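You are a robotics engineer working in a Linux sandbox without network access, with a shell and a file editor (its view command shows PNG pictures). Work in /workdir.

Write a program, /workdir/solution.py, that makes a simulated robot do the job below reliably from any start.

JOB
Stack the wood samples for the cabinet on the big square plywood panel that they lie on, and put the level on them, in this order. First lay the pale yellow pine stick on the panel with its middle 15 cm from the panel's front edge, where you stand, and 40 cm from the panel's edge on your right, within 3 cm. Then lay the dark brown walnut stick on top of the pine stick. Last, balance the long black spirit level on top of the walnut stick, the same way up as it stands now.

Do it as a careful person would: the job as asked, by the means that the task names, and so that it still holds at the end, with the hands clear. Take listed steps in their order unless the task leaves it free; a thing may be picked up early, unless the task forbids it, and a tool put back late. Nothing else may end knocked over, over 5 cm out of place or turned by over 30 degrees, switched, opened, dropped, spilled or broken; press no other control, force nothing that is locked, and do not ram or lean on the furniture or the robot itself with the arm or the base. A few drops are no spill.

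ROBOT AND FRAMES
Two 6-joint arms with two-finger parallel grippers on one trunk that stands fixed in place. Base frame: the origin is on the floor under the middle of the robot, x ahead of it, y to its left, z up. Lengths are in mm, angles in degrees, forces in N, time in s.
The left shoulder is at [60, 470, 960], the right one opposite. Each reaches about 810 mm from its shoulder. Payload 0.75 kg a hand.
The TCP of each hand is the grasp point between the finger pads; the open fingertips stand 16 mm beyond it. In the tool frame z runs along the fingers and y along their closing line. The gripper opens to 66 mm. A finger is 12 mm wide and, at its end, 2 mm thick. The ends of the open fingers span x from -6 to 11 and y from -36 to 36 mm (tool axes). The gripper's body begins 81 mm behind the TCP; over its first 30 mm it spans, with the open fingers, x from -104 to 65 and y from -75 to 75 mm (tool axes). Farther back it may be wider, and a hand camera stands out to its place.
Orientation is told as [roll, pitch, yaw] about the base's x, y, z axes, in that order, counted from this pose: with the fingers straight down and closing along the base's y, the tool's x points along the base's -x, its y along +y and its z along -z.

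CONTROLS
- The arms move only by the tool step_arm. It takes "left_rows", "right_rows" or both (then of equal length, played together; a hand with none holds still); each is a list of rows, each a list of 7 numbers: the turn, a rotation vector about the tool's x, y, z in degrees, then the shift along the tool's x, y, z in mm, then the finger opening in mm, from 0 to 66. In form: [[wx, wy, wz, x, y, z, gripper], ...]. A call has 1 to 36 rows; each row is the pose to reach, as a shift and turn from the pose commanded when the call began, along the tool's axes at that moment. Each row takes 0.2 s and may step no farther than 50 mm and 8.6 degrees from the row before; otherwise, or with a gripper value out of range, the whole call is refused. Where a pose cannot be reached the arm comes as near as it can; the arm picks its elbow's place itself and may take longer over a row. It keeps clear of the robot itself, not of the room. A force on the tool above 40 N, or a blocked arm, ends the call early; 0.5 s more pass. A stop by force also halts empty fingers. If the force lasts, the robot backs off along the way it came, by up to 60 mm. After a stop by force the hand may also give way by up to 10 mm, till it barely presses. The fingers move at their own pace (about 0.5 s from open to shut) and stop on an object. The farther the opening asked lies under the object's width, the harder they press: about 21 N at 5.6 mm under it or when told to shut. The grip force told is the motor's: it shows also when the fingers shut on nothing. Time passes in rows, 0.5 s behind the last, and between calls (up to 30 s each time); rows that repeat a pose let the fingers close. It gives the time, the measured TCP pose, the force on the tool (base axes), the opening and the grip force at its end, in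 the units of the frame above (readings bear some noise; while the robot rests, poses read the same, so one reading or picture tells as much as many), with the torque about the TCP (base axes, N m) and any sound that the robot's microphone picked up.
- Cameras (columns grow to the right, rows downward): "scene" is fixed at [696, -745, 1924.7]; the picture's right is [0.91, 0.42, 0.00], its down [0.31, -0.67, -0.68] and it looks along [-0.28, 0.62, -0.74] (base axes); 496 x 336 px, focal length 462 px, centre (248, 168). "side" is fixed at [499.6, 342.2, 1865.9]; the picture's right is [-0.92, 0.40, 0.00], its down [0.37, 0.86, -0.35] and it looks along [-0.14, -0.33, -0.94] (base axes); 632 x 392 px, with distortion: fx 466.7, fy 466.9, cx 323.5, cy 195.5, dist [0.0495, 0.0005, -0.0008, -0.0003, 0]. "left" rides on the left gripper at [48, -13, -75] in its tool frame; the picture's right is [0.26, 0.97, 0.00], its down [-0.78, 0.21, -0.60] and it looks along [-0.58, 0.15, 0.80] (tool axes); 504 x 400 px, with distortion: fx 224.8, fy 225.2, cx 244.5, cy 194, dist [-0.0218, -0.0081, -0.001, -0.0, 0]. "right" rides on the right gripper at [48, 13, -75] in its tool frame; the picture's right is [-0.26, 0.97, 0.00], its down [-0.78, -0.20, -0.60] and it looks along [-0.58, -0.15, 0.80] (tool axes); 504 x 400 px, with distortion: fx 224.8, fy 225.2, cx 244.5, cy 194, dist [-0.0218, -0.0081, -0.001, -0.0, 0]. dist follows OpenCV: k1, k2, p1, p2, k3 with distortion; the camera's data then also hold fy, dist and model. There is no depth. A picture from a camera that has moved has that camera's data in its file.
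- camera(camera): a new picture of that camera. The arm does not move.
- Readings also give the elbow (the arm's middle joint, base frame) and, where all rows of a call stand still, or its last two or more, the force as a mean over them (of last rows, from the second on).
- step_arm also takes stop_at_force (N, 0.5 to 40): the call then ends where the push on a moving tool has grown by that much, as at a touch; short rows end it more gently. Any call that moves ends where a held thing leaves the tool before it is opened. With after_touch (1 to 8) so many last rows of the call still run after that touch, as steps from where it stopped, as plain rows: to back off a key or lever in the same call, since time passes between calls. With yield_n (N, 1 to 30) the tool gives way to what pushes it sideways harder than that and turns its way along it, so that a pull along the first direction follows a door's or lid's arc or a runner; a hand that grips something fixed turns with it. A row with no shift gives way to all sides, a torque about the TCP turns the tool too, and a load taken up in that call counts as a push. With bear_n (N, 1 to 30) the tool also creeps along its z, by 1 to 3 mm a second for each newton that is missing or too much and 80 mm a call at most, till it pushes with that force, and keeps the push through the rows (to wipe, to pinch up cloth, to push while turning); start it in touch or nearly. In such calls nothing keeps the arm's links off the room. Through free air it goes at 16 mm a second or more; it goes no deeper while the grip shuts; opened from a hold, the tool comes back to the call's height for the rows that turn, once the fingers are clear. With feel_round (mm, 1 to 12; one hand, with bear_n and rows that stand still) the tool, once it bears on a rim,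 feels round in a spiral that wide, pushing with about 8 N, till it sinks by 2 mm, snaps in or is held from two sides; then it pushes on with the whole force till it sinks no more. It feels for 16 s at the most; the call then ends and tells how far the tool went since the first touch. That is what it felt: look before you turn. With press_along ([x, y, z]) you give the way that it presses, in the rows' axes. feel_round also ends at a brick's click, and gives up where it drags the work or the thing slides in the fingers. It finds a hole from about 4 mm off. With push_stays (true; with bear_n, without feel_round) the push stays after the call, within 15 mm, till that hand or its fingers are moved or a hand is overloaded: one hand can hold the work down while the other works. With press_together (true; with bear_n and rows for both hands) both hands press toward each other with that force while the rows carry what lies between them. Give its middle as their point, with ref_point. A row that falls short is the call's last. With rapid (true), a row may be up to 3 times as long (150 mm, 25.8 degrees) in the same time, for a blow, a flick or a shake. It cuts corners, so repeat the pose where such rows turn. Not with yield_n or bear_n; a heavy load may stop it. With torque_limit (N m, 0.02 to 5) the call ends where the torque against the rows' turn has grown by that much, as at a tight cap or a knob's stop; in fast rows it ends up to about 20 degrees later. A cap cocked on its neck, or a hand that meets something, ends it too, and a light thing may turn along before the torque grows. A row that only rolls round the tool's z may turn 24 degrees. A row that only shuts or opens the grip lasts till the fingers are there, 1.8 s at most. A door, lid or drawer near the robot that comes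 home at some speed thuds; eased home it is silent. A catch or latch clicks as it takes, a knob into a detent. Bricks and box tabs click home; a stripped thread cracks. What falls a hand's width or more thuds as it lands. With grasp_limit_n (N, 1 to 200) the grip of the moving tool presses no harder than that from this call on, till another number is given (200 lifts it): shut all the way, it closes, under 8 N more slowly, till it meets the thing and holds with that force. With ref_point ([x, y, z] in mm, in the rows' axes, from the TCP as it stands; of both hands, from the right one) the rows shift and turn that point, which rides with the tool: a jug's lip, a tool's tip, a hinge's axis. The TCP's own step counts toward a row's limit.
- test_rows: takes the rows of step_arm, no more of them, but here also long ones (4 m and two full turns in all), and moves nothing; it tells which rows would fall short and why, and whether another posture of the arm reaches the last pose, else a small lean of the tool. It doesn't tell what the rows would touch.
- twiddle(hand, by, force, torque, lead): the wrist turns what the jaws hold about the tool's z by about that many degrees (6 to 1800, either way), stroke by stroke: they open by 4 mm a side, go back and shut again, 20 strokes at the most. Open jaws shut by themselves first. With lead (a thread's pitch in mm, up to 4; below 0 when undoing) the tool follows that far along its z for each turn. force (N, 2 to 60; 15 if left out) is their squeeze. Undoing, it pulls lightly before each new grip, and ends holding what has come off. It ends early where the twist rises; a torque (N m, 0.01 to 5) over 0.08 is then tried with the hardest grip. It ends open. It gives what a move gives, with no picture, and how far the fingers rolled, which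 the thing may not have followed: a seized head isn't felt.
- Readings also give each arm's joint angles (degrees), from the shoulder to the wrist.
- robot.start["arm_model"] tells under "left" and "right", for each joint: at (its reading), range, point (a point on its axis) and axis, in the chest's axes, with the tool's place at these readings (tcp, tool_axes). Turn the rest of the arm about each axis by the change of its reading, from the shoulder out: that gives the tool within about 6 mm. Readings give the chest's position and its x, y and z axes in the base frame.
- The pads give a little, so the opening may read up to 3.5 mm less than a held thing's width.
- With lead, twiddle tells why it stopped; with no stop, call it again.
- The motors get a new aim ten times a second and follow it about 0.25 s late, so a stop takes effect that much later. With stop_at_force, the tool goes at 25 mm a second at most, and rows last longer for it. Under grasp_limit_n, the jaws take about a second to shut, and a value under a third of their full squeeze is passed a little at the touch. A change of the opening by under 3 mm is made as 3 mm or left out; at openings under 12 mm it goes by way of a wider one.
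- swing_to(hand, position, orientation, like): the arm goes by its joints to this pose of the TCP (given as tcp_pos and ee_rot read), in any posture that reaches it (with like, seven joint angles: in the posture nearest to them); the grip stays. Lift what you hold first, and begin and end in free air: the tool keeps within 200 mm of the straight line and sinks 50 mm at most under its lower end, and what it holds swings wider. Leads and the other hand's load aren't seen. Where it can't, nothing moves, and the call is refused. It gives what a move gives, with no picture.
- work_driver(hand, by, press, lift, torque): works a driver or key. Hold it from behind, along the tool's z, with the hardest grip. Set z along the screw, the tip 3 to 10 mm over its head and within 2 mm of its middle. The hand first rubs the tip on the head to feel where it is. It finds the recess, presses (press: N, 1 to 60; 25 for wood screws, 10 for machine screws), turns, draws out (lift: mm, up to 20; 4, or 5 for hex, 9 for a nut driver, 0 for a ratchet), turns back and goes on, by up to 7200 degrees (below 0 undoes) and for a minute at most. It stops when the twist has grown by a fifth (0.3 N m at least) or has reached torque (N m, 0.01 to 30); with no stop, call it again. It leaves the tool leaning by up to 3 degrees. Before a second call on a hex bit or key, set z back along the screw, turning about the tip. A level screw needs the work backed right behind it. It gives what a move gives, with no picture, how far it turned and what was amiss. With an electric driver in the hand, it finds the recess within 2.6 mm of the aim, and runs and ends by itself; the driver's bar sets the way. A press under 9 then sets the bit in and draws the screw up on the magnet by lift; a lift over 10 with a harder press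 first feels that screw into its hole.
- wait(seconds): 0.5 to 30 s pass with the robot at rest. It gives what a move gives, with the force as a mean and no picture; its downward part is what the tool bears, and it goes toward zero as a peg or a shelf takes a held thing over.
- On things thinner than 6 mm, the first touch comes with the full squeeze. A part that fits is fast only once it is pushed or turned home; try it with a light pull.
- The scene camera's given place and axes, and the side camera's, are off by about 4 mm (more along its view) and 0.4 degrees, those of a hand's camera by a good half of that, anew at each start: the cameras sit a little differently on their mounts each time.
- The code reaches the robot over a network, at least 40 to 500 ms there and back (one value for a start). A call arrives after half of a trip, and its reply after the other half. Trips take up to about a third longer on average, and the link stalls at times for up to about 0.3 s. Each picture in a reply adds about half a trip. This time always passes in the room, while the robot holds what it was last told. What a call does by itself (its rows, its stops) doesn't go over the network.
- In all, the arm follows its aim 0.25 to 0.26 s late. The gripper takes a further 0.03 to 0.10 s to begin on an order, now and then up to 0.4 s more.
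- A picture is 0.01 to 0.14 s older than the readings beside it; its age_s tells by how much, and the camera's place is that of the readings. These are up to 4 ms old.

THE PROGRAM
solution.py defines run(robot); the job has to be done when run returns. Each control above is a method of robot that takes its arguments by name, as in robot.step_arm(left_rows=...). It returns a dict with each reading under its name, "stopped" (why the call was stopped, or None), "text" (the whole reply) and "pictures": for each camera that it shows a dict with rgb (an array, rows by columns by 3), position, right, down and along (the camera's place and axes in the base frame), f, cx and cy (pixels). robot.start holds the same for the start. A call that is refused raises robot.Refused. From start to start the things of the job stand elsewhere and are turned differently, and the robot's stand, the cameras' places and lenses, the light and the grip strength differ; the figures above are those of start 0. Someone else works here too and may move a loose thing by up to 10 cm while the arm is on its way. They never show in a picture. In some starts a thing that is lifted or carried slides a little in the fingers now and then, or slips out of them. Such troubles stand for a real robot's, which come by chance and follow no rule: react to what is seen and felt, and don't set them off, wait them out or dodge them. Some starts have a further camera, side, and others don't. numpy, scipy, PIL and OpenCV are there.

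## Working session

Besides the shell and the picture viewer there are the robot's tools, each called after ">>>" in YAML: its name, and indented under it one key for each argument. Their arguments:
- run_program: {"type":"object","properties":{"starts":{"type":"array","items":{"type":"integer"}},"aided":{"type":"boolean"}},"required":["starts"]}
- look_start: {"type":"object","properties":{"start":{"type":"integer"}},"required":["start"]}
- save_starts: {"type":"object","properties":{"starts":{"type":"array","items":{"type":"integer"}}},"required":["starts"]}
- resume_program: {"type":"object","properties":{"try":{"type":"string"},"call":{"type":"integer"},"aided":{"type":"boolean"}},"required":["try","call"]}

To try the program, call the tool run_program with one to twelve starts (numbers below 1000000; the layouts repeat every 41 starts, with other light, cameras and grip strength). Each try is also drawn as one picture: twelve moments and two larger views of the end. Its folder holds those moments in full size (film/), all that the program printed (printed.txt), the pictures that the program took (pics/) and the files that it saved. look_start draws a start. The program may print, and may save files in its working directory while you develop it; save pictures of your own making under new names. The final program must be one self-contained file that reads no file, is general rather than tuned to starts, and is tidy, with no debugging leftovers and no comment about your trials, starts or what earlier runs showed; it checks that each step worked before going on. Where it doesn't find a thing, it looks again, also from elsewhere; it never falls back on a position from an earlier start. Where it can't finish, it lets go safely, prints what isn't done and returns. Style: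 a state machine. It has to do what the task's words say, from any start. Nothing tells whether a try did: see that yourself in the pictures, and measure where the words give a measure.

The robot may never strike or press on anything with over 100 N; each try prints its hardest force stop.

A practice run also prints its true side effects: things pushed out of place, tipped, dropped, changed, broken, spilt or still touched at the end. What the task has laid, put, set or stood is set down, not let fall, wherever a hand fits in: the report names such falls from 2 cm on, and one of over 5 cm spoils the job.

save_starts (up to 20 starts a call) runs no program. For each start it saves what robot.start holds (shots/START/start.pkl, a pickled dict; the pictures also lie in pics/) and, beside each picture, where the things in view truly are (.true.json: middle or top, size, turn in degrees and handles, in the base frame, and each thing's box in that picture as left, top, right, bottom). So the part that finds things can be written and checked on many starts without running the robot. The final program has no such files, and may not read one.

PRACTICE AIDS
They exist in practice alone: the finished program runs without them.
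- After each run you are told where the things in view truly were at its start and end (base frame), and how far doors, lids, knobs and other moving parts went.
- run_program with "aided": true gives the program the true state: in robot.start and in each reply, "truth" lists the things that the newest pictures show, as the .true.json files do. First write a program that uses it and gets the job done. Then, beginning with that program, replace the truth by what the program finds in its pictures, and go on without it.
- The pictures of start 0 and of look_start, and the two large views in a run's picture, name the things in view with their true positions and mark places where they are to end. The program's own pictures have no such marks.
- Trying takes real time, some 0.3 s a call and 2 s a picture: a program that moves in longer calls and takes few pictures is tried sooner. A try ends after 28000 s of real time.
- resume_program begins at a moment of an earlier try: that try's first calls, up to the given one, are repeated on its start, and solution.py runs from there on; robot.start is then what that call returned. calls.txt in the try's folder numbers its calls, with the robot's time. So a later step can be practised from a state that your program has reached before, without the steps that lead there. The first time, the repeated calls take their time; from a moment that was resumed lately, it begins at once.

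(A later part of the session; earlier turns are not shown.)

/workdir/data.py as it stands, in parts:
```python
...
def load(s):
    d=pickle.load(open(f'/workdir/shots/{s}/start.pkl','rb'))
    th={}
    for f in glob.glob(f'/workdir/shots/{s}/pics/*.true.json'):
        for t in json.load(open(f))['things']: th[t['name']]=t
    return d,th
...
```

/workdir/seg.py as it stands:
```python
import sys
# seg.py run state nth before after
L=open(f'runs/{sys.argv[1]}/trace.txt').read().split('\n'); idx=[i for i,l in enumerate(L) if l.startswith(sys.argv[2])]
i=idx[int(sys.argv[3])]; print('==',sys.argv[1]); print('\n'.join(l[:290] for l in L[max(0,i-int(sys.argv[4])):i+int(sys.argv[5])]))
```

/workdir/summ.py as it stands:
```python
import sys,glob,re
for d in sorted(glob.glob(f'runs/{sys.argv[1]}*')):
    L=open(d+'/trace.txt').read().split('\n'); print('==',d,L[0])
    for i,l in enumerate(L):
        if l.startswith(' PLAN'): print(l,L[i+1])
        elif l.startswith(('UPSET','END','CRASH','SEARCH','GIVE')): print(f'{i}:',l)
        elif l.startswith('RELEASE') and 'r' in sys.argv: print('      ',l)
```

```bash
cd /workdir && for d in runs/010* runs/011*; do echo "== $d"; grep -h "in hand" $d/trace.txt | sed 's/.*in hand//' | tr '\n' ' ' | cut -c1-900; echo; done
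```

```text
== runs/010_start0
 [-3.1 -4.4 -1.3  0.4  0.6 -0.2]  [-1.8 -4.4 -0.8  0.4  0.1 -0.2]  [-1.7 -4.5 -0.8  0.3  0.1 -0.3]  [-1.1 -4.5 -0.6  0.4  0.2 -0.2]  [ 0.1 -4.6 -0.3  0.3  0.0 -0.3]  [-1.1 -4.4 -0.5  0.4 -0.2 -0.5]  [ 2.3 -6.5 -4.2  0.8  0.0 -0.1]  [ 5.6 -5.9 -5.2  2.1  0.4 -0.3]  [ 5.6 -5.6 -5.1  2.1  0.0 -0.2] 

== runs/010_start1
 [ 0.7 -0.6 -0.6 -0.0 -0.2 -0.3]  [-0.4 -0.6 -0.2  0.1 -0.2  0.5]  [-1.0 -0.4  0.0  0.2  1.0  0.6]  [ 2.9  0.7 -3.1 -0.0 -0.4  0.4]  [ 0.8  0.6  0.1 -0.3  0.4  0.2]  [-0.1  0.7  0.3 -0.2  0.4  0.2]  [-4.2  1.8 -4.3 -0.0  1.4  0.2]  [ 3.3  1.1 -1.6 -0.4  3.3  0.2]  [ 2.6  1.4 -1.2 -0.8  3.3  0.1] 

== runs/010_start2
 [-0.1 -1.3  4.6 -0.2  0.0 -0.0]  [ 2.5 -1.6  3.9 -0.1  0.1  0.1]  [ 2.2 -1.6  3.9 -0.2  0.1  0.1]  [-2.2 -1.6 -1.0 -0.0 -0.3  0.1]  [-3.5 -1.6 -0.9  0.1 -0.4  0.2]  [-4.3 -2.3 -2.1 -0.0 -1.1  0.6]  [-0.8  0.3 -2.3 -0.1 -0.5 -0.2]  [ 3.3  2.1 -0.0  0.1 -1.5 -0.0]  [ 5.6  2.2  0.1  0.3 -1.4 -0.1] 

== runs/010_start3
 [-0.2 -0.4 -3.3  0.1  1.7 -0.5]  [-0.0 -0.0 -1.5  0.2  0.0 -0.1]  [-0.2  1.0 -2.3 -0.2 -0.2  0.2]  [-1.8  0.9 -2.2 -0.2 -0.4  0.2]  [-2.3  0.9 -2.1 -0.1 -0.4  0.1]  [ 1.0  1.2 -0.7 -0.4  0.8  0.0]  [ 0.5  1.5 -0.3 -0.7  0.8 -0.0]  [-5.7  2.0  0.5 -0.9  0.8 -0.1] 

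== runs/010_start4
 [-1.4  2.0 -3.6  0.1  2.3  1.5]  [-1.0  0.6 -2.0  0.1  0.5 -0.1]  [-1.8  0.5 -1.9  0.1  0.5 -0.1]  [-1.7  0.6 -1.9 -0.0  0.5 -0.1]  [-0.4  0.5 -0.8  0.1 -1.0  0.0]  [-1.6  0.5 -0.7  0.2 -1.1 -0.0]  [-2.3  0.4 -0.6  0.3 -1.1 -0.0]  [-2.7 -0.9 -2.5 -0.2 -1.1 -0.3]  [-4.6 -0.2 -3.4  0.0 -1.4 -0.4]  [-8.7 -1.0 -2.3 -0.1 -1.3 -0.3] 

== runs/010_start5
 [ 0.8 -1.8 -0.8  0.1  0.7  1.0]  [-0.8 -2.4  0.9  0.0 -1.0  0.5]  [-1.5 -2.5  0.9  0.1 -0.9  0.4]  [ 0.7  2.2 -3.2  0.0  0.1  0.8]  [-0.7  2.3 -2.8 -0.0 -0.1  0.8]  [-3.1  2.3 -2.8 -0.1 -0.4  0.9]  [ 4.7  1.2 -7.3  0.5 -0.2  0.1]  [ 2.1  3.2 -6.3  0.1  0.0  0.2]  [-3.0  5.0 -5.4 -0.7  0.3 -0.2] 

== runs/011_start10
 [ 1.3 -3.3  4.1  0.2  1.0 -0.0]  [-0.4 -3.2  6.9  0.5  1.5  0.2]  [ 2.8  2.8 -1.8 -0.3 -0.2  0.3]  [ 0.3  3.1 -1.1 -0.6 -0.4  0.1]  [-1.0  2.9 -1.3 -0.7 -0.7  0.3]  [-4.4 -3.3 -5.6 -0.2  0.2 -0.0]  [-9.4 -3.9 -5.0  0.6  0.4 -0.4]  [-9.4 -3.9 -5.0  0.6  0.4 -0.4]  [-2.0 -3.4 -5.8 -0.1  0.5 -0.4]  [-1.7 -4.4 -1.7  0.6  0.8 -0.2]  [-7.2 -4.6 -1.5  1.4  0.6 -0.2] 

== runs/011_start11
 [ 1.2 -1.1 -0.4 -0.0  0.1  0.2]  [ 1.6 -1.5  0.0  0.2  0.3  0.5]  [ 2.8 -1.1 -0.5  0.3  0.3  0.2]  [-0.6  1.2 -2.7 -0.2 -0.8  0.3]  [-1.3  1.2 -2.6 -0.3 -0.8  0.3]  [-1.2  1.2 -2.6 -0.4 -0.8  0.3]  [-2.9  2.1 -7.0 -0.8 -0.7  0.2]  [-1.0  2.7 -6.3 -1.4 -0.2  0.0]  [-1.7  2.4 -6.5 -1.9 -0.2  0.1] 

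== runs/011_start12
 [ 1.6 -0.7 -0.8  0.0  0.5  0.2]  [ 0.7 -0.9 -0.8  0.1  0.5 -0.0]  [ 0.6  0.3 -3.5 -0.1 -0.5  0.5]  [-0.5  0.5 -3.1 -0.1 -0.6  0.5]  [-1.1  0.2 -3.3 -0.1 -0.5  0.3]  [-4.8  0.9 -3.5 -0.4  0.4  0.1]  [-11.6   1.0  -3.4  -1.0   0.3   0.1] 

== runs/011_start13
 [-1.0  0.2 -4.1 -0.1  0.1  0.1]  [ 3.8  0.3 -3.2  0.0 -0.6  0.4]  [-1.8 -0.6  2.1 -0.7  0.3 -0.1]  [ 3.1 -0.9 -4.4 -0.5  1.8 -1.4]  [ 2.9 -0.3 -5.7 -0.2  3.0 -0.9]  [ 2.1  0.3 -3.2 -0.1  0.4 -0.4]  [ 0.5 -0.3 -2.6  0.1  0.5  0.1]  [-0.8 -0.0 -2.6  0.4  0.4  0.2]  [-1.7 -0.1 -2.6  0.6  0.4  0.2]  [ 1.2 -0.7  9.7 -0.2  1.2 -0.6]  [ 1.4 -0.5 29.8  0.1 -0.6 -0.1]  [-1.9 -2.4 32.6  1.2 -0.9 -0.2] 

== runs/011_start14
 [ 0.9  1.6 -0.2 -0.0  0.2  0.4]  [ 1.3  1.7 -0.2  0.1  0.3  0.5]  [1.4 1.2 0.3 0.3 0.3 0.6]  [-1.6  1.0 -1.0 -0.2 -0.1 -0.2]  [-3.2  1.0 -0.9 -0.4 -0.3 -0.1]  [-3.6  1.1 -0.9 -0.3 -0.3 -0.1]  [ 3.2  2.8  0.7 -0.6  1.9 -0.1]  [ 0.8  3.3  1.2 -1.4  1.9 -0.2]  [-0.8  3.6  1.5 -2.0  2.0 -0.3] 

== runs/011_start15
 [-0.4  0.7 -0.8 -0.1  0.7 -0.4]  [-1.4  0.5 -1.4 -0.0  1.1 -0.5]  [ 1.1  0.6 -1.1  0.2  0.8 -0.3]  [-1.5  0.2 -2.5 -0.1 -0.3 -0.3]  [-1.9  0.2 -2.5 -0.2 -0.4 -0.2]  [-2.5  0.3 -2.4 -0.3 -0.4 -0.2]  [-1.1  1.1 -5.6 -1.4 -1.8  0.0]  [-4.5  1.7 -5.3 -2.1 -1.0 -0.2]  [-5.8  2.0 -4.8 -2.6 -0.7 -0.5] 

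== runs/011_start16
 [ 1.5  0.8 -1.0  0.9 -0.0 -0.2]  [ 1.7  1.0 -1.4  1.1  1.0 -0.1]  [ 1.6  1.0 -0.7 -0.2  0.5 -0.4]  [-3.9  1.0 -0.4 -0.1  0.1 -0.2]  [-3.5  1.0 -0.4 -0.3  0.6 -0.2]  [ 0.9  0.7 -0.8  0.3  0.3 -0.8]  [ 0.9  0.7 -0.8  0.5  0.2 -0.8]  [ 1.4  1.0  2.5  0.1  0.3 -0.6]  [ 1.0  1.1  2.6  0.4  0.3 -0.6]  [ 0.8  0.9  2.5  0.4  0.2 -0.6] 

== runs/011_start17
 [ 0.7  2.5 -1.3 -0.1 -0.4 -0.8]  [ 0.3  2.6 -1.3 -0.1 -2.7 -0.6]  [-1.6  2.5  0.1 -0.2 -0.3  0.0]  [-1.1  2.4  6.6 -0.3  0.2 -0.1]  [ 1.6  4.6 23.3 -1.1  0.5 -0.2]  [ 3.6  5.5 25.4 -1.1  0.9 -0.5]  [ 3.6  5.5 25.3 -1.1  0.9 -0.5] 

== runs/011_start6
 [ 0.2  0.6 -0.3 -0.1  0.1  0.4]  [-0.1  0.9 -0.9 -0.1 -0.6  0.3]  [-1.0  1.0 -0.3 -0.1 -0.1  0.7]  [ 1.1  0.7 -0.7 -0.3  0.2  0.1]  [ 1.8  0.9 -0.8 -0.4  0.2  0.3]  [-0.7  0.9 -0.7 -0.4 -0.0  0.4]  [-0.0  1.2 -5.4 -0.3  1.1  0.5]  [-0.3  0.7 -6.3  0.0  1.6  0.5]  [ 0.5  0.7 -6.6  0.2  2.2  0.3] 

== runs/011_start7
 [-0.7  1.0 -3.0 -0.3  0.6  0.3]  [-0.8  1.0 -3.1 -0.1  0.6  0.4]  [ 2.3  0.9 -0.2 -0.3  1.5  0.1]  [ 1.9  0.8 -0.3 -0.4  1.5  0.1]  [ 1.9  0.8 -0.2 -0.5  1.4  0.1]  [-3.6  2.9 -4.6  0.0 -0.3 -0.1]  [-7.0  3.2 -4.2 -0.0 -0.6 -0.0]  [-9.5  3.3 -4.1  0.0 -0.5 -0.0] 

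== runs/011_start8
 [-2.6 -0.4 -1.7  0.3  1.0  0.3]  [-1.7 -0.6 -0.7  0.2 -0.2  0.0]  [-1.5 -0.6 -0.7  0.1 -0.1  0.1]  [ 1.9 -0.6 -1.7  0.4 -0.2 -0.2]  [ 1.0 -0.7 -2.1  0.6  0.2 -0.3]  [ 0.5 -0.6 -1.7  0.8 -0.3 -0.3]  [ 1.1 -0.2 -6.4 -0.3 -1.1  0.5]  [ 3.2 -0.2 -6.4 -0.3 -0.9  0.6]  [ 3.5 -0.2 -6.4 -0.4 -0.9  0.5]  [-1.0 -0.7 -4.9  0.1 -0.2 -0.3]  [-0.9 -0.7 -5.0  0.3 -0.2 -0.2]  [-1.8 -0.6 -5.0  0.6 -0.3 -0.3]  [-1.8 -1.1 -3.9  0.0  0.7 -0.0]  [-4.4 -1.3 -3.6  0.1  0.7 -0.1]  [-5.2 -2.0 -3.0  0.3  0.8  0.0] 

== runs/011_start9
 [-3.3  1.6 -2.5  0.1  2.6 -0.0]  [-4.1  1.4  0.5  0.2  0.1  0.3]  [-0.1  1.2 -1.6  0.0 -0.7 -0.2]  [-1.4  1.1 -1.5 -0.1 -0.9 -0.3]  [-2.3  1.1 -1.5  0.1 -1.1 -0.2]  [ 3.0  1.7 -1.0 -0.7  0.4  0.1]  [ 0.4  2.2 -0.6 -1.2  0.4  0.1]  [-0.3  2.5 -0.4 -1.9  0.4  0.0]  [-1.0  2.5 -0.4 -2.3  0.4  0.0] 
```

View /workdir/runs/011_start13/film.png

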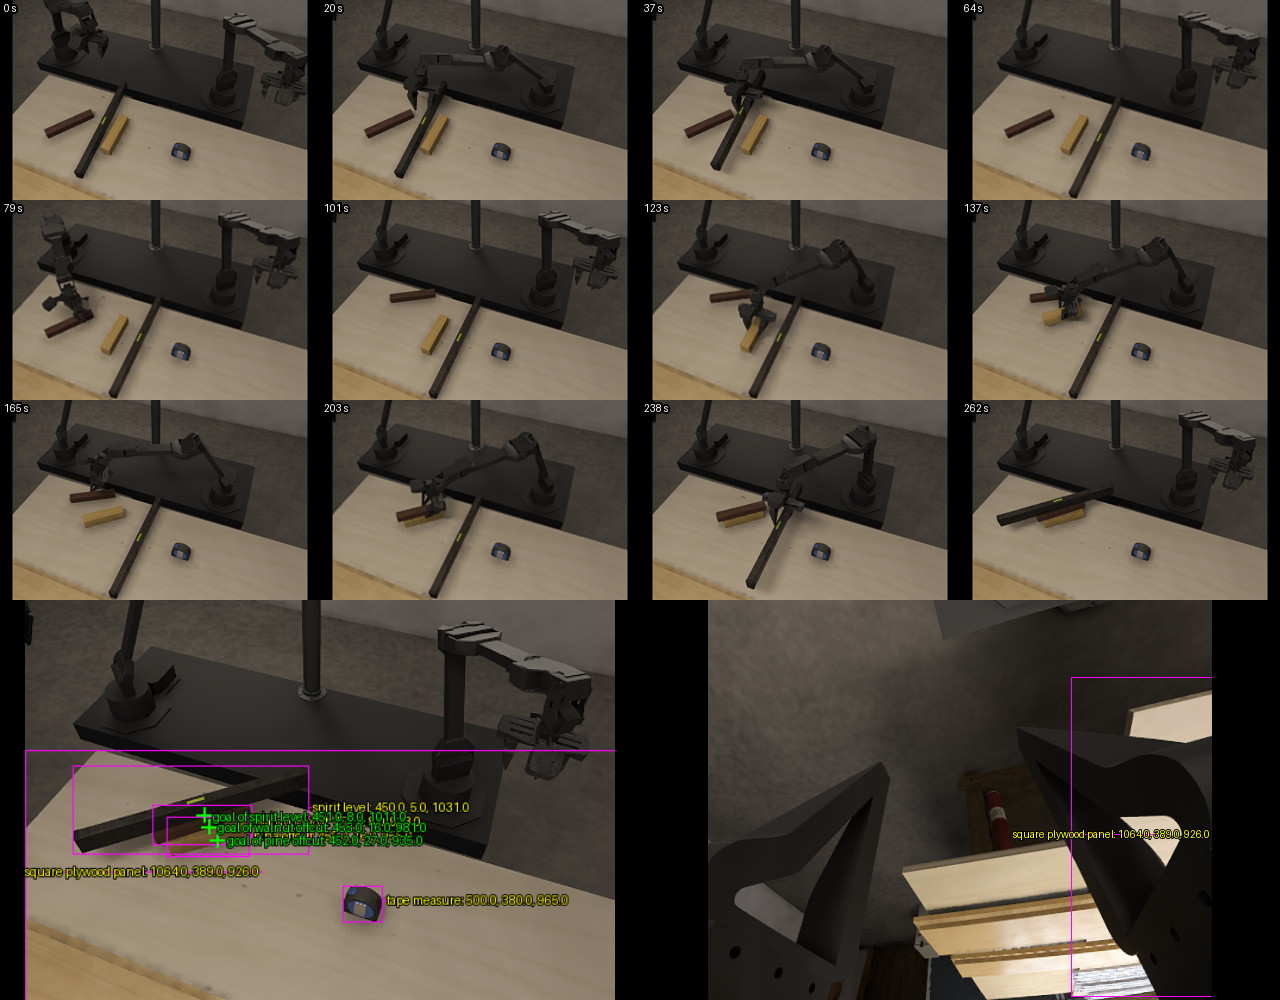

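```bash
cd /workdir && python seg.py 011_start17 GRASP -1 6 50; python - <<'E'
import pickle
log=pickle.load(open('runs/011_start17/log.pkl','rb'))
print(log[-1][2]['text'] if 'text' in log[-1][2] else log[-1][2].keys())
for n,k,r in log[::-1]:
    if n=='step_arm': print(r['text']); break
E
```

```text
== 011_start17
   #118 t171 r n2 g54 [566.0, -304.5, 997.6] [1.1, -25.2, 75.3] F [-1.5, -0.4, -9.8] w 53.8 0.0   
   #119 t172 r n2 g54 [567.2, -304.1, 1003.0] [0.4, -25.6, 75.3] F [-1.9, -0.4, -9.1] w 53.8 0.1   
 LOOK[15] 0.3s [] err [-3.1 -6.4  2.9 -1.5  0.1 -0.5] sd [1.3 1.4 0.6 0.2 0.3 0.3] l(570,-290,955|75.1) w(461,-79,994|40.1) p(457,-82,955|40.8)  TRUTH p(458,-79,955|41.0 t0.0) w(458,-78,993|40.0 t0.0) l(565,-295,955|75.0 t0.0)
   #121 t173 r n2 g54 [568.4, -300.1, 1008.5] [-0.2, -25.9, 75.3] F [-5.5, -2.6, -6.8] w 53.8 0.0   
   #122 t174 r n2 g54 [568.7, -300.2, 1008.7] [-0.4, -25.8, 75.6] F [-10.4, -2.9, -6.4] w 53.8 0.1   
   #123 t176 r n2 g54 [569.1, -300.1, 1008.7] [-0.7, -25.9, 76.0] F [9.8, 1.1, 6.2] w 53.8 0.0   
GRASP 
   #124 t177 r n5 g54 [568.0, -300.3, 979.9] [-0.4, -25.6, 75.9] F [5.1, 0.6, 6.8] w 53.8 0.0   
   #125 t179 r n5 g54 [566.8, -300.7, 963.4] [0.5, -25.4, 75.7] F [3.9, 0.6, 6.8] w 53.8 0.1   
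   #126 t181 r n4 g0 [566.7, -300.3, 962.9] [0.6, -25.5, 75.6] F [1.5, -0.2, 8.5] w 23.7 33.2   
CARRY [ -53.3 -230.3  -77.1    0.2    0.1   35.3]
   #127 t183 r n9 g0 [565.9, -300.8, 1057.3] [1.7, -24.9, 75.2] F [-28.6, -4.0, -15.0] w 23.7 32.6   
   #128 t184 r n2 g0 [567.7, -301.7, 1067.7] [0.8, -25.2, 75.5] F [-7.4, -1.6, -5.2] w 23.7 32.6   
 LOOK[16] 0.4s [] err [-1.4 -4.7  2.6 -1.1  0.0 -0.5] sd [0.9 1.4 1.3 0.3 0.3 0.2] l(574,-291,1037|75.5) w(459,-80,994|40.0) p(459,-81,955|40.6)  TRUTH p(458,-79,955|41.0 t0.0) w(458,-78,993|40.0 t0.0) l(569,-298,1035|76.0 t1.0)
      off [ -48.1 -235.4    4.8    1.7   -0.1   35.5] in hand [ 1.6  4.6 23.3 -1.1  0.5 -0.2]
   #132 t187 r n6 g0 [526.8, -215.2, 1049.8] [1.6, -23.5, 61.6] F [26.8, 10.2, 4.7] w 23.7 32.7   
   #133 t189 r n5 g0 [482.0, -149.8, 1064.7] [-0.6, -24.3, 51.3] F [22.3, 15.8, 4.5] w 23.7 33.1   
   #134 t191 r n5 g0 [438.5, -84.1, 1080.6] [-0.6, -26.1, 40.7] F [-16.0, -18.2, -15.2] w 23.7 33.1   
LINE_UP [-5.4  2.7 18.4 -0.3 -1.9  0.2]
 LOOK[17] 0.4s [] err [-6.0 -5.6  0.9 -1.1  0.5 -1.3] sd [1.8 1.6 2.4 0.9 0.8 0.5] l(448,-84,1046|39.7) w(459,-78,994|40.2) p(460,-80,955|40.6)  TRUTH p(458,-79,955|41.0 t0.0) w(457,-78,993|41.0 t0.0) l(445,-84,1047|40.0 t2.0)
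      off [-12.2   3.1  14.3  -0.0  -1.8  -0.5] in hand [ 3.6  5.5 25.4 -1.1  0.9 -0.5]
   #138 t193 r n3 g0 [450.8, -75.7, 1082.7] [-0.8, -24.2, 41.1] F [-18.0, -18.3, -16.6] w 23.7 32.6   
 LOOK[18] 0.3s [] err [-6.4 -5.4  0.7 -0.9  0.5 -1.4] sd [1.5 1.4 2.2 0.9 0.8 0.4] l(459,-76,1048|39.9) w(460,-78,994|40.3) p(461,-79,955|40.6)  TRUTH p(458,-79,955|41.0 t0.0) w(457,-78,993|41.0 t0.0) l(457,-77,1049|40.0 t2.0)
      off [ 0.8  1.8 15.9 -0.1 -0.0 -0.4] in hand [ 3.6  5.5 25.3 -1.1  0.9 -0.5]
SET_DOWN [ 0.8  1.8 15.9 -0.1 -0.0 -0.4]
   #142 t195 r n3 g0 [451.5, -75.3, 1081.4] [-0.8, -24.3, 41.2] F [5.4, 6.6, 4.7] w 23.7 33.2   
   #143 t197 r n3 g0 [452.9, -77.1, 1071.7] [-0.8, -23.6, 41.2] F [9.8, 12.1, 5.0] w 23.7 33.1   
   #144 t198 r n3 g0 [453.7, -76.7, 1068.0] [-0.8, -23.8, 41.2] F [12.0, 14.5, 7.6] w 23.7 32.9   
   #145 t199 r n3 g0 [454.1, -76.8, 1065.2] [-0.8, -24.1, 41.2] F [16.7, 17.4, 12.8] w 23.7 33.2   
   #146 t200 r n3 g0 [454.2, -77.0, 1065.2] [-0.7, -24.5, 41.2] F [15.9, 16.9, 12.3] w 23.7 33.2   
RELEASE [ 2.8 -1.2 -1.5  0.0 -0.4 -0.3]
   #147 t202 r n4 g54 [453.6, -77.7, 1063.2] [-0.8, -24.2, 41.2] F [11.4, 12.7, 6.6] w 53.8 0.1   
   #148 t204 r n7 g54 [450.1, -81.7, 1113.3] [-0.8, -25.0, 41.1] F [-18.3, -17.3, -15.9] w 53.8 0.1   
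SURVEY 
   #149 t207 r n9 g54 [334.7, -351.9, 1129.5] [0.6, -11.9, 19.8] F [11.9, 5.6, 8.4] w 53.8 0.0   
   #150 t209 r n8 g54 [220.5, -592.4, 1148.6] [1.6, -1.2, 1.3] F [-6.1, 6.8, -11.6] w 53.8 0.1   
 SURVEY[19] 0.5s corner True goal [458.8 -80.6] l(463,-78,1032|40.7) w(460,-78,994|40.5) p(461,-79,955|40.6)  TRUTH p(458,-79,955|41.0 t0.0) w(457,-78,993|41.0 t0.0) l(460,-78,1031|41.0 t0.0)
PLAN 
END moves 4 upsets 1

taken
time_s: 209.0
left_tcp_pos: [219.1, 597.8, 1152.4]
left_ee_rot: [-2.0, -1.2, 0.2]
left_ft_force: [0.1, 0.3, 0.6]
left_torque: [0.03, 0.0, -0.01]
left_width: 65.9
left_grasp_force: 0.1
left_joint angles: [-41.0, -26.2, 0.0, 97.4, 2.4, 109.1, -40.1]
left_elbow: [-0.1, 418.0, 1255.2]
right_tcp_pos: [220.5, -592.4, 1148.6]
right_ee_rot: [1.6, -1.2, 1.3]
right_ft_force: [-6.1, 6.8, -11.6]
right_torque: [-0.18, -0.31, -0.03]
right_width: 53.8
right_grasp_force: 0.1
right_joint angles: [-39.2, -26.9, 0.0, 98.7, 2.0, 108.4, -39.9]
right_elbow: [-3.8, -418.0, 1253.9]
right joints allow a turn about the tool's z of: [210.0, -130.0]
chest position: [-0.0, -0.1, 960.0]
chest axes: [[1.0, 0.0, 0.0], [0.0, 1.0, 0.0], [0.0, 0.0, 1.0]]
```

```bash
cd /workdir && grep -A5 "^ PLAN" runs/011_start16/trace.txt | grep -v "^   #\|APPROACH\|LOOK\|^--" | cut -c1-120 | head -60; python summ.py 011 | cut -c1-130 | grep -v "^END" | head -90
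```

```text
 PLAN 11.1s
    level L drag s-206 p18 r0 o54/54 (580,-26,-35)->(570,100,-30) z0 c1.0
    level L drag s-206 p0 r0 o54/54 (570,100,-30)->(395,50,-90) z0 c1.1
    pine L drag s-55 p34 r0 o66/66 (578,217,0)->(465,0,-90) z0 c1.6
    pine R lift s-18 p34 r0 o66/66 (465,0,89)->(509,-31,50) z26 c1.9
    walnut R lift s-18 p34 r0 o62/62 (494,-234,6)->(509,-31,50) z72 c1.6
 PLAN 3.8s
    level L drag s-206 p0 r0 o54/54 (568,102,-30)->(395,50,-90) z0 c1.1
    pine L drag s-55 p34 r0 o66/66 (578,217,0)->(465,0,-90) z0 c1.6
    pine R lift s-18 p34 r0 o66/66 (465,0,89)->(509,-31,50) z26 c1.9
    walnut R lift s-18 p34 r0 o62/62 (494,-234,6)->(509,-31,50) z72 c1.6
    level R lift s-18 p34 r0 o54/54 (395,50,89)->(509,-31,50) z103 c2.0
 PLAN 1.4s
    pine L drag s-55 p34 r0 o66/66 (578,217,0)->(465,0,-90) z0 c1.6
    pine R lift s-18 p34 r0 o57/66 (465,0,89)->(509,-31,59) z26 c2.3
    walnut R lift s-18 p34 r0 o62/62 (493,-234,6)->(509,-31,59) z72 c1.7
    level R lift s-18 p34 r0 o54/54 (397,49,91)->(509,-31,59) z103 c2.0
 PLAN 1.5s
    pine R lift s-36 p34 r0 o57/66 (467,-2,91)->(509,-31,59) z26 c2.3
    walnut R lift s-18 p34 r0 o62/62 (494,-234,6)->(509,-31,59) z72 c1.7
    level R lift s-18 p34 r0 o54/54 (397,49,91)->(509,-31,59) z103 c2.0
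 PLAN 0.8s
    walnut R lift s-18 p34 r0 o62/62 (494,-234,6)->(512,-27,58) z72 c1.7
    level R lift s-18 p34 r0 o54/54 (397,49,91)->(512,-27,58) z103 c2.1
 PLAN 1.2s
    walnut R lift s-36 p34 r0 o62/62 (513,-22,58)->(512,-26,58) z26 c1.6
    level R lift s-18 p34 r0 o54/54 (397,49,91)->(512,-26,58) z103 c2.1
 PLAN 1.9s
    walnut R lift s-36 p34 r0 o62/62 (512,-24,57)->(512,-26,58) z26 c1.5
    level R lift s-18 p34 r0 o54/54 (397,49,91)->(512,-26,58) z103 c2.1
 PLAN 1.9s
    level R drag s-206 p0 r0 o54/54 (397,49,91)->(395,50,90) z0 c0.9
    level R lift s-36 p34 r0 o54/54 (395,50,90)->(515,-24,58) z103 c2.0
 PLAN 1.2s
    level L drag s-206 p0 r0 o54/54 (397,49,-88)->(395,50,-90) z0 c0.9
    level R lift s-36 p34 r0 o54/54 (395,50,89)->(515,-24,58) z103 c2.0
 PLAN 1.8s
    level L drag s-206 p0 r0 o54/54 (398,49,-88)->(395,50,-90) z0 c0.9
    level R lift s-36 p34 r0 o54/54 (395,50,89)->(515,-24,58) z103 c2.0
 PLAN 1.1s
    level R drag s-206 p0 r0 o54/54 (399,49,90)->(395,50,90) z0 c0.9
    level R lift s-36 p34 r0 o54/54 (395,50,90)->(515,-24,58) z103 c2.0
 PLAN 1.6s
    level R drag s-206 p0 r0 o54/54 (399,49,90)->(395,50,90) z0 c0.9
    level R lift s-36 p34 r0 o54/54 (395,50,90)->(515,-24,58) z103 c2.0
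 PLAN 1.7s
    level L drag s-206 p0 r0 o54/54 (399,49,-89)->(395,50,-90) z0 c0.9
    level R lift s-36 p34 r0 o54/54 (395,50,89)->(515,-24,58) z103 c2.0
 PLAN 1.3s
    level R drag s-206 p0 r0 o54/54 (399,49,90)->(395,50,90) z0 c0.9
    level R lift s-36 p34 r0 o54/54 (395,50,90)->(515,-24,58) z103 c2.0
 PLAN 1.7s
    level R drag s-206 p0 r0 o54/54 (399,49,90)->(395,50,90) z0 c0.9
    level R lift s-36 p34 r0 o54/54 (395,50,90)->(515,-24,58) z103 c2.0
 PLAN 1.6s
    level R drag s-206 p0 r0 o54/54 (399,49,90)->(395,50,90) z0 c0.9
    level R lift s-36 p34 r0 o54/54 (395,50,90)->(515,-24,58) z103 c2.0
 PLAN 1.6s
    level L drag s-206 p0 r0 o54/54 (400,49,-89)->(395,50,-90) z0 c0.9
    level R lift s-36 p34 r0 o54/54 (395,50,89)->(515,-24,58) z103 c2.0
== runs/011_start10 cameras ['scene', 'side']
 PLAN 1.4s     pine L lift s0 p34 r0 o66/66 (370,257,0)->(404,-32,-70) z26 c1.6
 PLAN 1.3s     walnut R lift s0 p24 r0 o62/62 (341,-217,54)->(405,-33,109) z72 c1.6
 PLAN 1.3s     level L drag s-206 p18 r0 o54/54 (575,5,-78)->(500,50,-59) z0 c1.1
 PLAN 1.0s     level L lift s-18 p34 r0 o54/54 (504,48,-59)->(404,-33,-69) z103 c1.6
157: UPSET the level was not where it had been
 PLAN 0.7s     level L lift s-18 p34 r0 o54/54 (497,65,-58)->(404,-33,-69) z103 c1.6
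258: END moves 5 upsets 1
== runs/011_start11 cameras ['scene', 'side']
 PLAN 1.4s     walnut R drag s-18 p0 r0 o62/62 (401,-143,74)->(465,-200,75) z0 c0.9
 PLAN 1.2s     pine L lift s0 p34 r0 o66/66 (331,157,0)->(398,-30,-90) z26 c1.6
 PLAN 1.1s     walnut R lift s0 p24 r0 o62/62 (466,-198,75)->(398,-33,90) z72 c1.3
 PLAN 1.4s     level R drag s-206 p18 r-14 o54/54 (588,-35,94)->(500,-150,90) z0 c1.3
 PLAN 0.7s     level R lift s0 p34 r0 o54/54 (500,-151,89)->(399,-32,90) z103 c1.4
214: END moves 5 upsets 0
== runs/011_start12 cameras ['scene', 'side']
 PLAN 1.8s     pine L lift s0 p34 r0 o66/66 (375,138,0)->(452,16,-100) z26 c1.8
 PLAN 1.3s     walnut R lift s-18 p34 r0 o62/62 (483,-176,64)->(451,14,80) z72 c1.7
 PLAN 1.2s     level R drag s-206 p18 r-14 o54/54 (648,-47,73)->(535,-100,75) z0 c1.2
 PLAN 1.1s     level R lift s-36 p34 r0 o54/54 (530,-99,75)->(446,19,80) z102 c1.8
170: END moves 4 upsets 0
== runs/011_start13 cameras ['scene', 'side']
 PLAN 5.3s     level L lift s-18 p34 r0 o54/54 (482,30,4)->(500,200,0) z70 c2.1
 PLAN 1.2s     walnut R drag s-51 p0 r14 o62/62 (528,-111,-37)->(360,-100,-59) z0 c1.3
 PLAN 1.1s     pine L lift s0 p34 r0 o66/66 (512,96,0)->(450,10,-50) z26 c1.5
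 PLAN 1.1s     walnut L lift s-18 p34 r0 o62/62 (358,-99,-59)->(451,8,-50) z71 c1.5
 PLAN 0.7s     level L lift s-18 p34 r0 o54/54 (504,199,0)->(451,6,-50) z102 c1.7
245: END moves 5 upsets 0
== runs/011_start14 cameras ['scene', 'side']
 PLAN 1.2s     walnut R drag s-72 p0 r0 o62/62 (464,-146,102)->(500,-250,105) z0 c1.0
 PLAN 1.0s     pine L lift s0 p34 r0 o66/66 (356,129,0)->(405,-32,-90) z26 c1.7
 PLAN 0.9s     walnut R lift s0 p24 r0 o62/62 (500,-254,105)->(406,-33,89) z72 c1.4
 PLAN 0.7s     level L drag s-206 p34 r0 o54/54 (583,-13,-78)->(500,-100,-90) z0 c1.2
 PLAN 0.7s     level R lift s0 p34 r0 o54/54 (500,-105,89)->(408,-35,91) z103 c1.5
223: END moves 5 upsets 0
== runs/011_start15 cameras ['scene', 'side']
 PLAN 3.1s     level R drag s-18 p0 r-14 o54/54 (531,-189,87)->(500,-400,135) z0 c1.3
 PLAN 1.0s     pine L drag s-55 p18 r0 o66/66 (501,103,0)->(395,-50,-75) z0 c1.3
 PLAN 1.2s     pine R lift s0 p24 r0 o66/66 (395,-55,104)->(504,-130,40) z26 c1.3
 PLAN 1.1s     walnut R lift s0 p34 r0 o62/62 (592,-257,93)->(505,-130,39) z72 c1.8
 PLAN 0.7s     level R lift s-18 p24 r0 o54/54 (510,-404,-45)->(507,-130,38) z102 c1.6
241: END moves 5 upsets 0
== runs/011_start16 cameras ['scene', 'side']
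 PLAN 11.1s     level L drag s-206 p18 r0 o54/54 (580,-26,-35)->(570,100,-30) z0 c1.0
 PLAN 3.8s     level L drag s-206 p0 r0 o54/54 (568,102,-30)->(395,50,-90) z0 c1.1
 PLAN 1.4s     pine L drag s-55 p34 r0 o66/66 (578,217,0)->(465,0,-90) z0 c1.6
 PLAN 1.5s     pine R lift s-36 p34 r0 o57/66 (467,-2,91)->(509,-31,59) z26 c2.3
 PLAN 0.8s     walnut R lift s-18 p34 r0 o62/62 (494,-234,6)->(512,-27,58) z72 c1.7
 PLAN 1.2s     walnut R lift s-36 p34 r0 o62/62 (513,-22,58)->(512,-26,58) z26 c1.6
 PLAN 1.9s     walnut R lift s-36 p34 r0 o62/62 (512,-24,57)->(512,-26,58) z26 c1.5
 PLAN 1.9s     level R drag s-206 p0 r0 o54/54 (397,49,91)->(395,50,90) z0 c0.9
 PLAN 1.2s     level L drag s-206 p0 r0 o54/54 (397,49,-88)->(395,50,-90) z0 c0.9
 PLAN 1.8s     level L drag s-206 p0 r0 o54/54 (398,49,-88)->(395,50,-90) z0 c0.9
 PLAN 1.1s     level R drag s-206 p0 r0 o54/54 (399,49,90)->(395,50,90) z0 c0.9
 PLAN 1.6s     level R drag s-206 p0 r0 o54/54 (399,49,90)->(395,50,90) z0 c0.9
 PLAN 1.7s     level L drag s-206 p0 r0 o54/54 (399,49,-89)->(395,50,-90) z0 c0.9
 PLAN 1.3s     level R drag s-206 p0 r0 o54/54 (399,49,90)->(395,50,90) z0 c0.9
 PLAN 1.7s     level R drag s-206 p0 r0 o54/54 (399,49,90)->(395,50,90) z0 c0.9
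 PLAN 1.6s     level R drag s-206 p0 r0 o54/54 (399,49,90)->(395,50,90) z0 c0.9
 PLAN 1.6s     level L drag s-206 p0 r0 o54/54 (400,49,-89)->(395,50,-90) z0 c0.9
 PLAN 1.8s     level R drag s-206 p0 r0 o54/54 (400,49,90)->(395,50,90) z0 c0.9
 PLAN 1.1s     level R drag s-206 p0 r0 o54/54 (399,49,90)->(395,50,90) z0 c0.9
 PLAN 1.3s     level R drag s-206 p0 r0 o54/54 (399,49,90)->(395,50,90) z0 c0.9
 PLAN 1.2s     level R drag s-206 p0 r0 o54/54 (399,50,90)->(395,50,90) z0 c0.9
 PLAN 1.0s     level R drag s-206 p0 r0 o54/54 (398,50,90)->(395,50,90) z0 c0.9
 PLAN 1.1s     level R drag s-206 p0 r0 o54/54 (399,50,90)->(395,50,90) z0 c0.9
 PLAN 1.1s     level R drag s-206 p0 r0 o54/54 (399,50,90)->(395,50,90) z0 c0.9
 PLAN 1.4s     level L drag s-206 p0 r0 o54/54 (399,50,-89)->(395,50,-90) z0 c0.9
 PLAN 1.2s     level R drag s-206 p0 r0 o54/54 (399,50,90)->(395,50,90) z0 c0.9
 PLAN 0.9s     level R drag s-206 p0 r0 o54/54 (398,50,90)->(395,50,90) z0 c0.9
 PLAN 1.0s     level R drag s-206 p0 r0 o54/54 (398,50,90)->(395,50,90) z0 c0.9
 PLAN 1.5s     level R drag s-206 p0 r0 o54/54 (398,51,90)->(395,50,90) z0 c0.9
 PLAN 1.0s     level R drag s-206 p0 r0 o54/54 (398,51,90)->(395,50,90) z0 c0.9
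1006: GIVE_UP 
1007: END moves 30 upsets 0
== runs/011_start17 cameras ['scene', 'side']
 PLAN 1.7s     pine R lift s-36 p34 r0 o66/66 (393,36,0)->(458,-80,40) z26 c1.9
 PLAN 1.2s     walnut R lift s0 p24 r0 o62/62 (540,-193,80)->(461,-79,40) z72 c1.3
 PLAN 1.1s     level R drag s-206 p0 r-28 o54/54 (651,-156,93)->(570,-300,75) z0 c1.8
128: UPSET the right arm stopped: right hand out of reach, approached as far as the arm can
 PLAN 1.2s     level R lift s-18 p24 r0 o54/54 (567,-294,75)->(460,-78,40) z103 c1.5
182: END moves 4 upsets 1
== runs/011_start6 cameras ['scene', 'side']
 PLAN 3.3s     level R drag s-206 p18 r0 o54/54 (550,20,11)->(535,-100,14) z0 c1.0
 PLAN 3.0s     pine L drag s-36 p12 r0 o66/66 (525,192,0)->(395,50,-90) z0 c1.2
 PLAN 1.4s     pine R lift s0 p34 r0 o66/66 (401,50,90)->(501,-34,20) z26 c2.0
 PLAN 1.3s     walnut R lift s-18 p34 r0 o62/62 (486,-253,-15)->(502,-32,19) z72 c1.7
 PLAN 0.9s     level R drag s-206 p0 r0 o54/54 (534,-95,16)->(535,-200,45) z0 c1.0
 PLAN 1.6s     level R lift s-36 p34 r0 o54/54 (533,-204,44)->(504,-31,20) z102 c1.8
251: END moves 6 upsets 0
```

```bash
cd /workdir && sed -n 128,175p runs/011_start10/trace.txt | cut -c1-260
```

```text
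 SURVEY[14] 0.7s corner True goal [404.3 -33.0] l(505,48,955|-59.7) w(405,-34,994|110.2) p(404,-33,955|-70.5)  TRUTH p(406,-32,955|-70.0 t0.0) w(406,-33,993|110.0 t0.0) l(505,50,955|120.0 t0.0)
PLAN 
 PLAN 1.0s
    level L lift s-18 p34 r0 o54/54 (504,48,-59)->(404,-33,-69) z103 c1.6
APPROACH 
   #107 t140 l n10 g54 [369.9, 304.7, 1109.2] [2.2, -18.1, -35.0] F [-6.9, 5.5, -4.4] w 53.7 0.1   
   #108 t143 l n10 g54 [498.8, 62.9, 1038.9] [2.4, -31.7, -61.9] F [6.5, -6.4, 7.5] w 53.7 0.0   
 LOOK[15] 0.7s [] err [-5.3  3.7  4.8 -2.3  0.8  1.0] sd [1.1 1.1 1.1 0.4 0.4 0.2] l(506,46,955|-59.7) w(405,-34,994|110.3) p(403,-32,955|-70.6)  TRUTH p(406,-32,955|-70.0 t0.0) w(406,-33,993|110.0 t0.0) l(505,50,955|120.0 t0.0)
   #112 t146 l n4 g54 [502.8, 57.7, 1003.6] [2.4, -32.7, -62.0] F [1.7, -4.0, 7.4] w 53.7 0.0   
 LOOK[16] 0.4s [] err [-7.1  6.2  9.0 -1.4  0.2  1.2] sd [1.3 1.4 0.8 0.3 0.4 0.3] l(508,44,955|-60.0) w(405,-34,994|110.3) p(400,-33,955|-70.3)  TRUTH p(406,-32,955|-70.0 t0.0) w(406,-33,993|110.0 t0.0) l(505,50,955|120.0 t0.0)
   #114 t147 l n3 g54 [505.3, 53.9, 990.2] [0.6, -32.5, -61.6] F [-19.4, 15.2, -5.0] w 53.7 0.0   
   #115 t148 l n2 g54 [507.9, 54.4, 993.0] [1.2, -32.6, -61.5] F [-16.5, 15.0, -5.3] w 53.7 0.0   
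GRASP 
   #116 t150 l n4 g54 [509.6, 50.3, 977.0] [1.3, -33.8, -61.9] F [2.8, -2.2, 6.4] w 53.7 0.0   
   #117 t151 l n6 g54 [506.8, 53.3, 955.3] [1.0, -33.1, -61.6] F [4.3, -3.1, 6.2] w 53.7 0.0   
   #118 t153 l n4 g0 [506.2, 52.2, 955.0] [1.1, -33.0, -61.8] F [-7.4, 4.8, 3.1] w 23.6 32.8   
CARRY [-36.7 123.5 -77.1   0.0  -0.0   9.7]
   #119 t155 l n9 g0 [504.9, 53.6, 1046.6] [0.6, -31.2, -61.7] F [-20.9, 17.7, -15.2] w 23.6 33.0   
   #120 t157 l n3 g0 [507.1, 51.8, 1059.8] [1.0, -32.6, -61.7] F [-19.7, 16.1, -15.7] w 23.6 33.5   
 LOOK[17] 0.5s [] err [-5.2  2.5  6.6 -2.2  0.4  1.1] sd [1.1 1.2 0.8 0.1 0.4 0.3] l(515,36,1063|-60.1) w(404,-33,994|110.0) p(403,-33,955|-70.1)  TRUTH p(406,-32,955|-70.0 t0.0) w(406,-33,993|110.0 t0.0) l(508,51,1060|120.0 t1.0)
      off [-27.9 127.9  30.5  -0.4  -0.5   9.9] in hand [-4.4 -3.3 -5.6 -0.2  0.2 -0.0]
   #124 t159 l n5 g0 [452.1, 12.3, 1042.3] [0.5, -30.7, -67.0] F [20.0, -18.7, -0.3] w 23.6 33.0   
   #125 t160 l n4 g0 [396.5, -18.0, 1061.4] [2.0, -31.8, -72.1] F [20.3, -26.0, 3.8] w 23.6 33.1   
LINE_UP [ 1.1 -2.7 31.6  0.7  0.1  0.1]
 LOOK[18] 0.5s [] err [-5.9  1.5  5.3 -2.1  0.7  0.8] sd [1.5 2.8 1.9 0.4 0.4 0.2] l(403,-40,1062|-69.9) w(405,-33,994|110.1) p(404,-33,955|-70.2)  TRUTH p(406,-32,955|-70.0 t0.0) w(406,-33,993|110.0 t0.0) l(397,-19,1061|110.0 t1.0)
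      off [ 6.0 -4.1 29.8 -0.2  0.2  0.0] in hand [-9.4 -3.9 -5.0  0.6  0.4 -0.4]
   #129 t163 l n3 g0 [395.8, -12.6, 1047.4] [2.1, -31.9, -72.1] F [18.6, -25.1, 2.8] w 23.6 33.2   
   #130 t164 l n2 g0 [397.1, -10.8, 1047.0] [2.1, -31.9, -72.2] F [18.7, -25.3, 3.5] w 23.6 32.5   
 LOOK[19] 0.7s ['level'] err [-5.9  1.5  5.3 -2.1  0.7  0.8] sd [1.5 2.8 1.9 0.4 0.4 0.2] l(406,-37,1047|-70.0) w(404,-34,994|110.1) p(405,-33,955|-70.4)  TRUTH p(406,-32,955|-70.0 t0.0) w(406,-33,993|110.0 t0.0) l(397,-12,1047|110.0 t1.0)
      off [ 3.7 -0.0 15.2 -1.0  0.3 -0.1] in hand [-9.4 -3.9 -5.0  0.6  0.4 -0.4]
UPSET the level was not where it had been
RECOVER [ 3.7 -0.0 15.2 -1.0  0.3 -0.1]
   #134 t166 l n3 g0 [396.0, -9.6, 1065.3] [2.0, -31.9, -72.5] F [-3.5, 2.1, -13.8] w 23.6 32.8   
   #135 t168 l n6 g0 [450.4, 33.2, 1066.6] [2.3, -32.3, -66.9] F [13.1, -13.5, -1.6] w 23.6 33.0   
   #136 t169 l n5 g0 [491.2, 71.2, 1075.6] [2.6, -33.2, -62.3] F [-13.0, 9.9, -14.8] w 23.6 32.7   
SET_DOWN [ -3.4  -0.4 121.4  -0.1  -1.0   0.0]
   #137 t170 l n3 g0 [491.9, 70.7, 1077.9] [2.8, -33.6, -62.4] F [-18.2, 14.1, -12.6] w 23.6 32.9   
   #138 t172 l n3 g0 [494.1, 68.9, 1078.3] [2.9, -33.9, -62.4] F [-17.4, 14.2, -10.8] w 23.6 32.7   
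   #139 t173 l n3 g0 [495.1, 67.5, 1079.4] [3.2, -34.5, -62.5] F [3.0, -2.8, 2.5] w 23.6 32.7   
   #140 t174 l n3 g0 [494.9, 67.8, 1071.0] [2.9, -34.0, -62.2] F [10.0, -7.0, 4.3] w 23.6 33.2   
   #141 t175 l n3 g0 [494.2, 68.6, 1062.3] [2.7, -33.5, -62.1] F [12.6, -9.7, 4.2] w 23.6 33.1   
   #142 t176 l n3 g0 [494.1, 68.6, 1057.0] [2.6, -33.3, -62.0] F [14.4, -11.7, 3.9] w 23.6 32.4   
   #143 t178 l n3 g0 [493.6, 68.1, 1051.5] [2.6, -33.2, -61.9] F [15.3, -10.9, 4.2] w 23.6 32.5   
   #144 t179 l n3 g0 [493.3, 67.8, 1049.0] [2.5, -33.2, -62.1] F [14.5, -12.2, 4.1] w 23.6 32.9   
   #145 t180 l n3 g0 [493.4, 67.9, 1046.3] [2.5, -33.2, -62.0] F [15.1, -11.4, 2.7] w 23.6 32.9   
   #146 t181 l n3 g0 [493.3, 67.8, 1043.0] [2.5, -33.2, -62.0] F [14.1, -11.4, 3.3] w 23.6 32.4   
   #147 t182 l n3 g0 [493.1, 68.0, 1038.8] [2.5, -33.1, -62.0] F [15.5, -12.3, 2.9] w 23.6 33.0   
   #148 t184 l n3 g0 [492.7, 67.6, 1035.4] [2.5, -33.2, -62.1] F [14.3, -12.8, 1.7] w 23.6 32.6   
```

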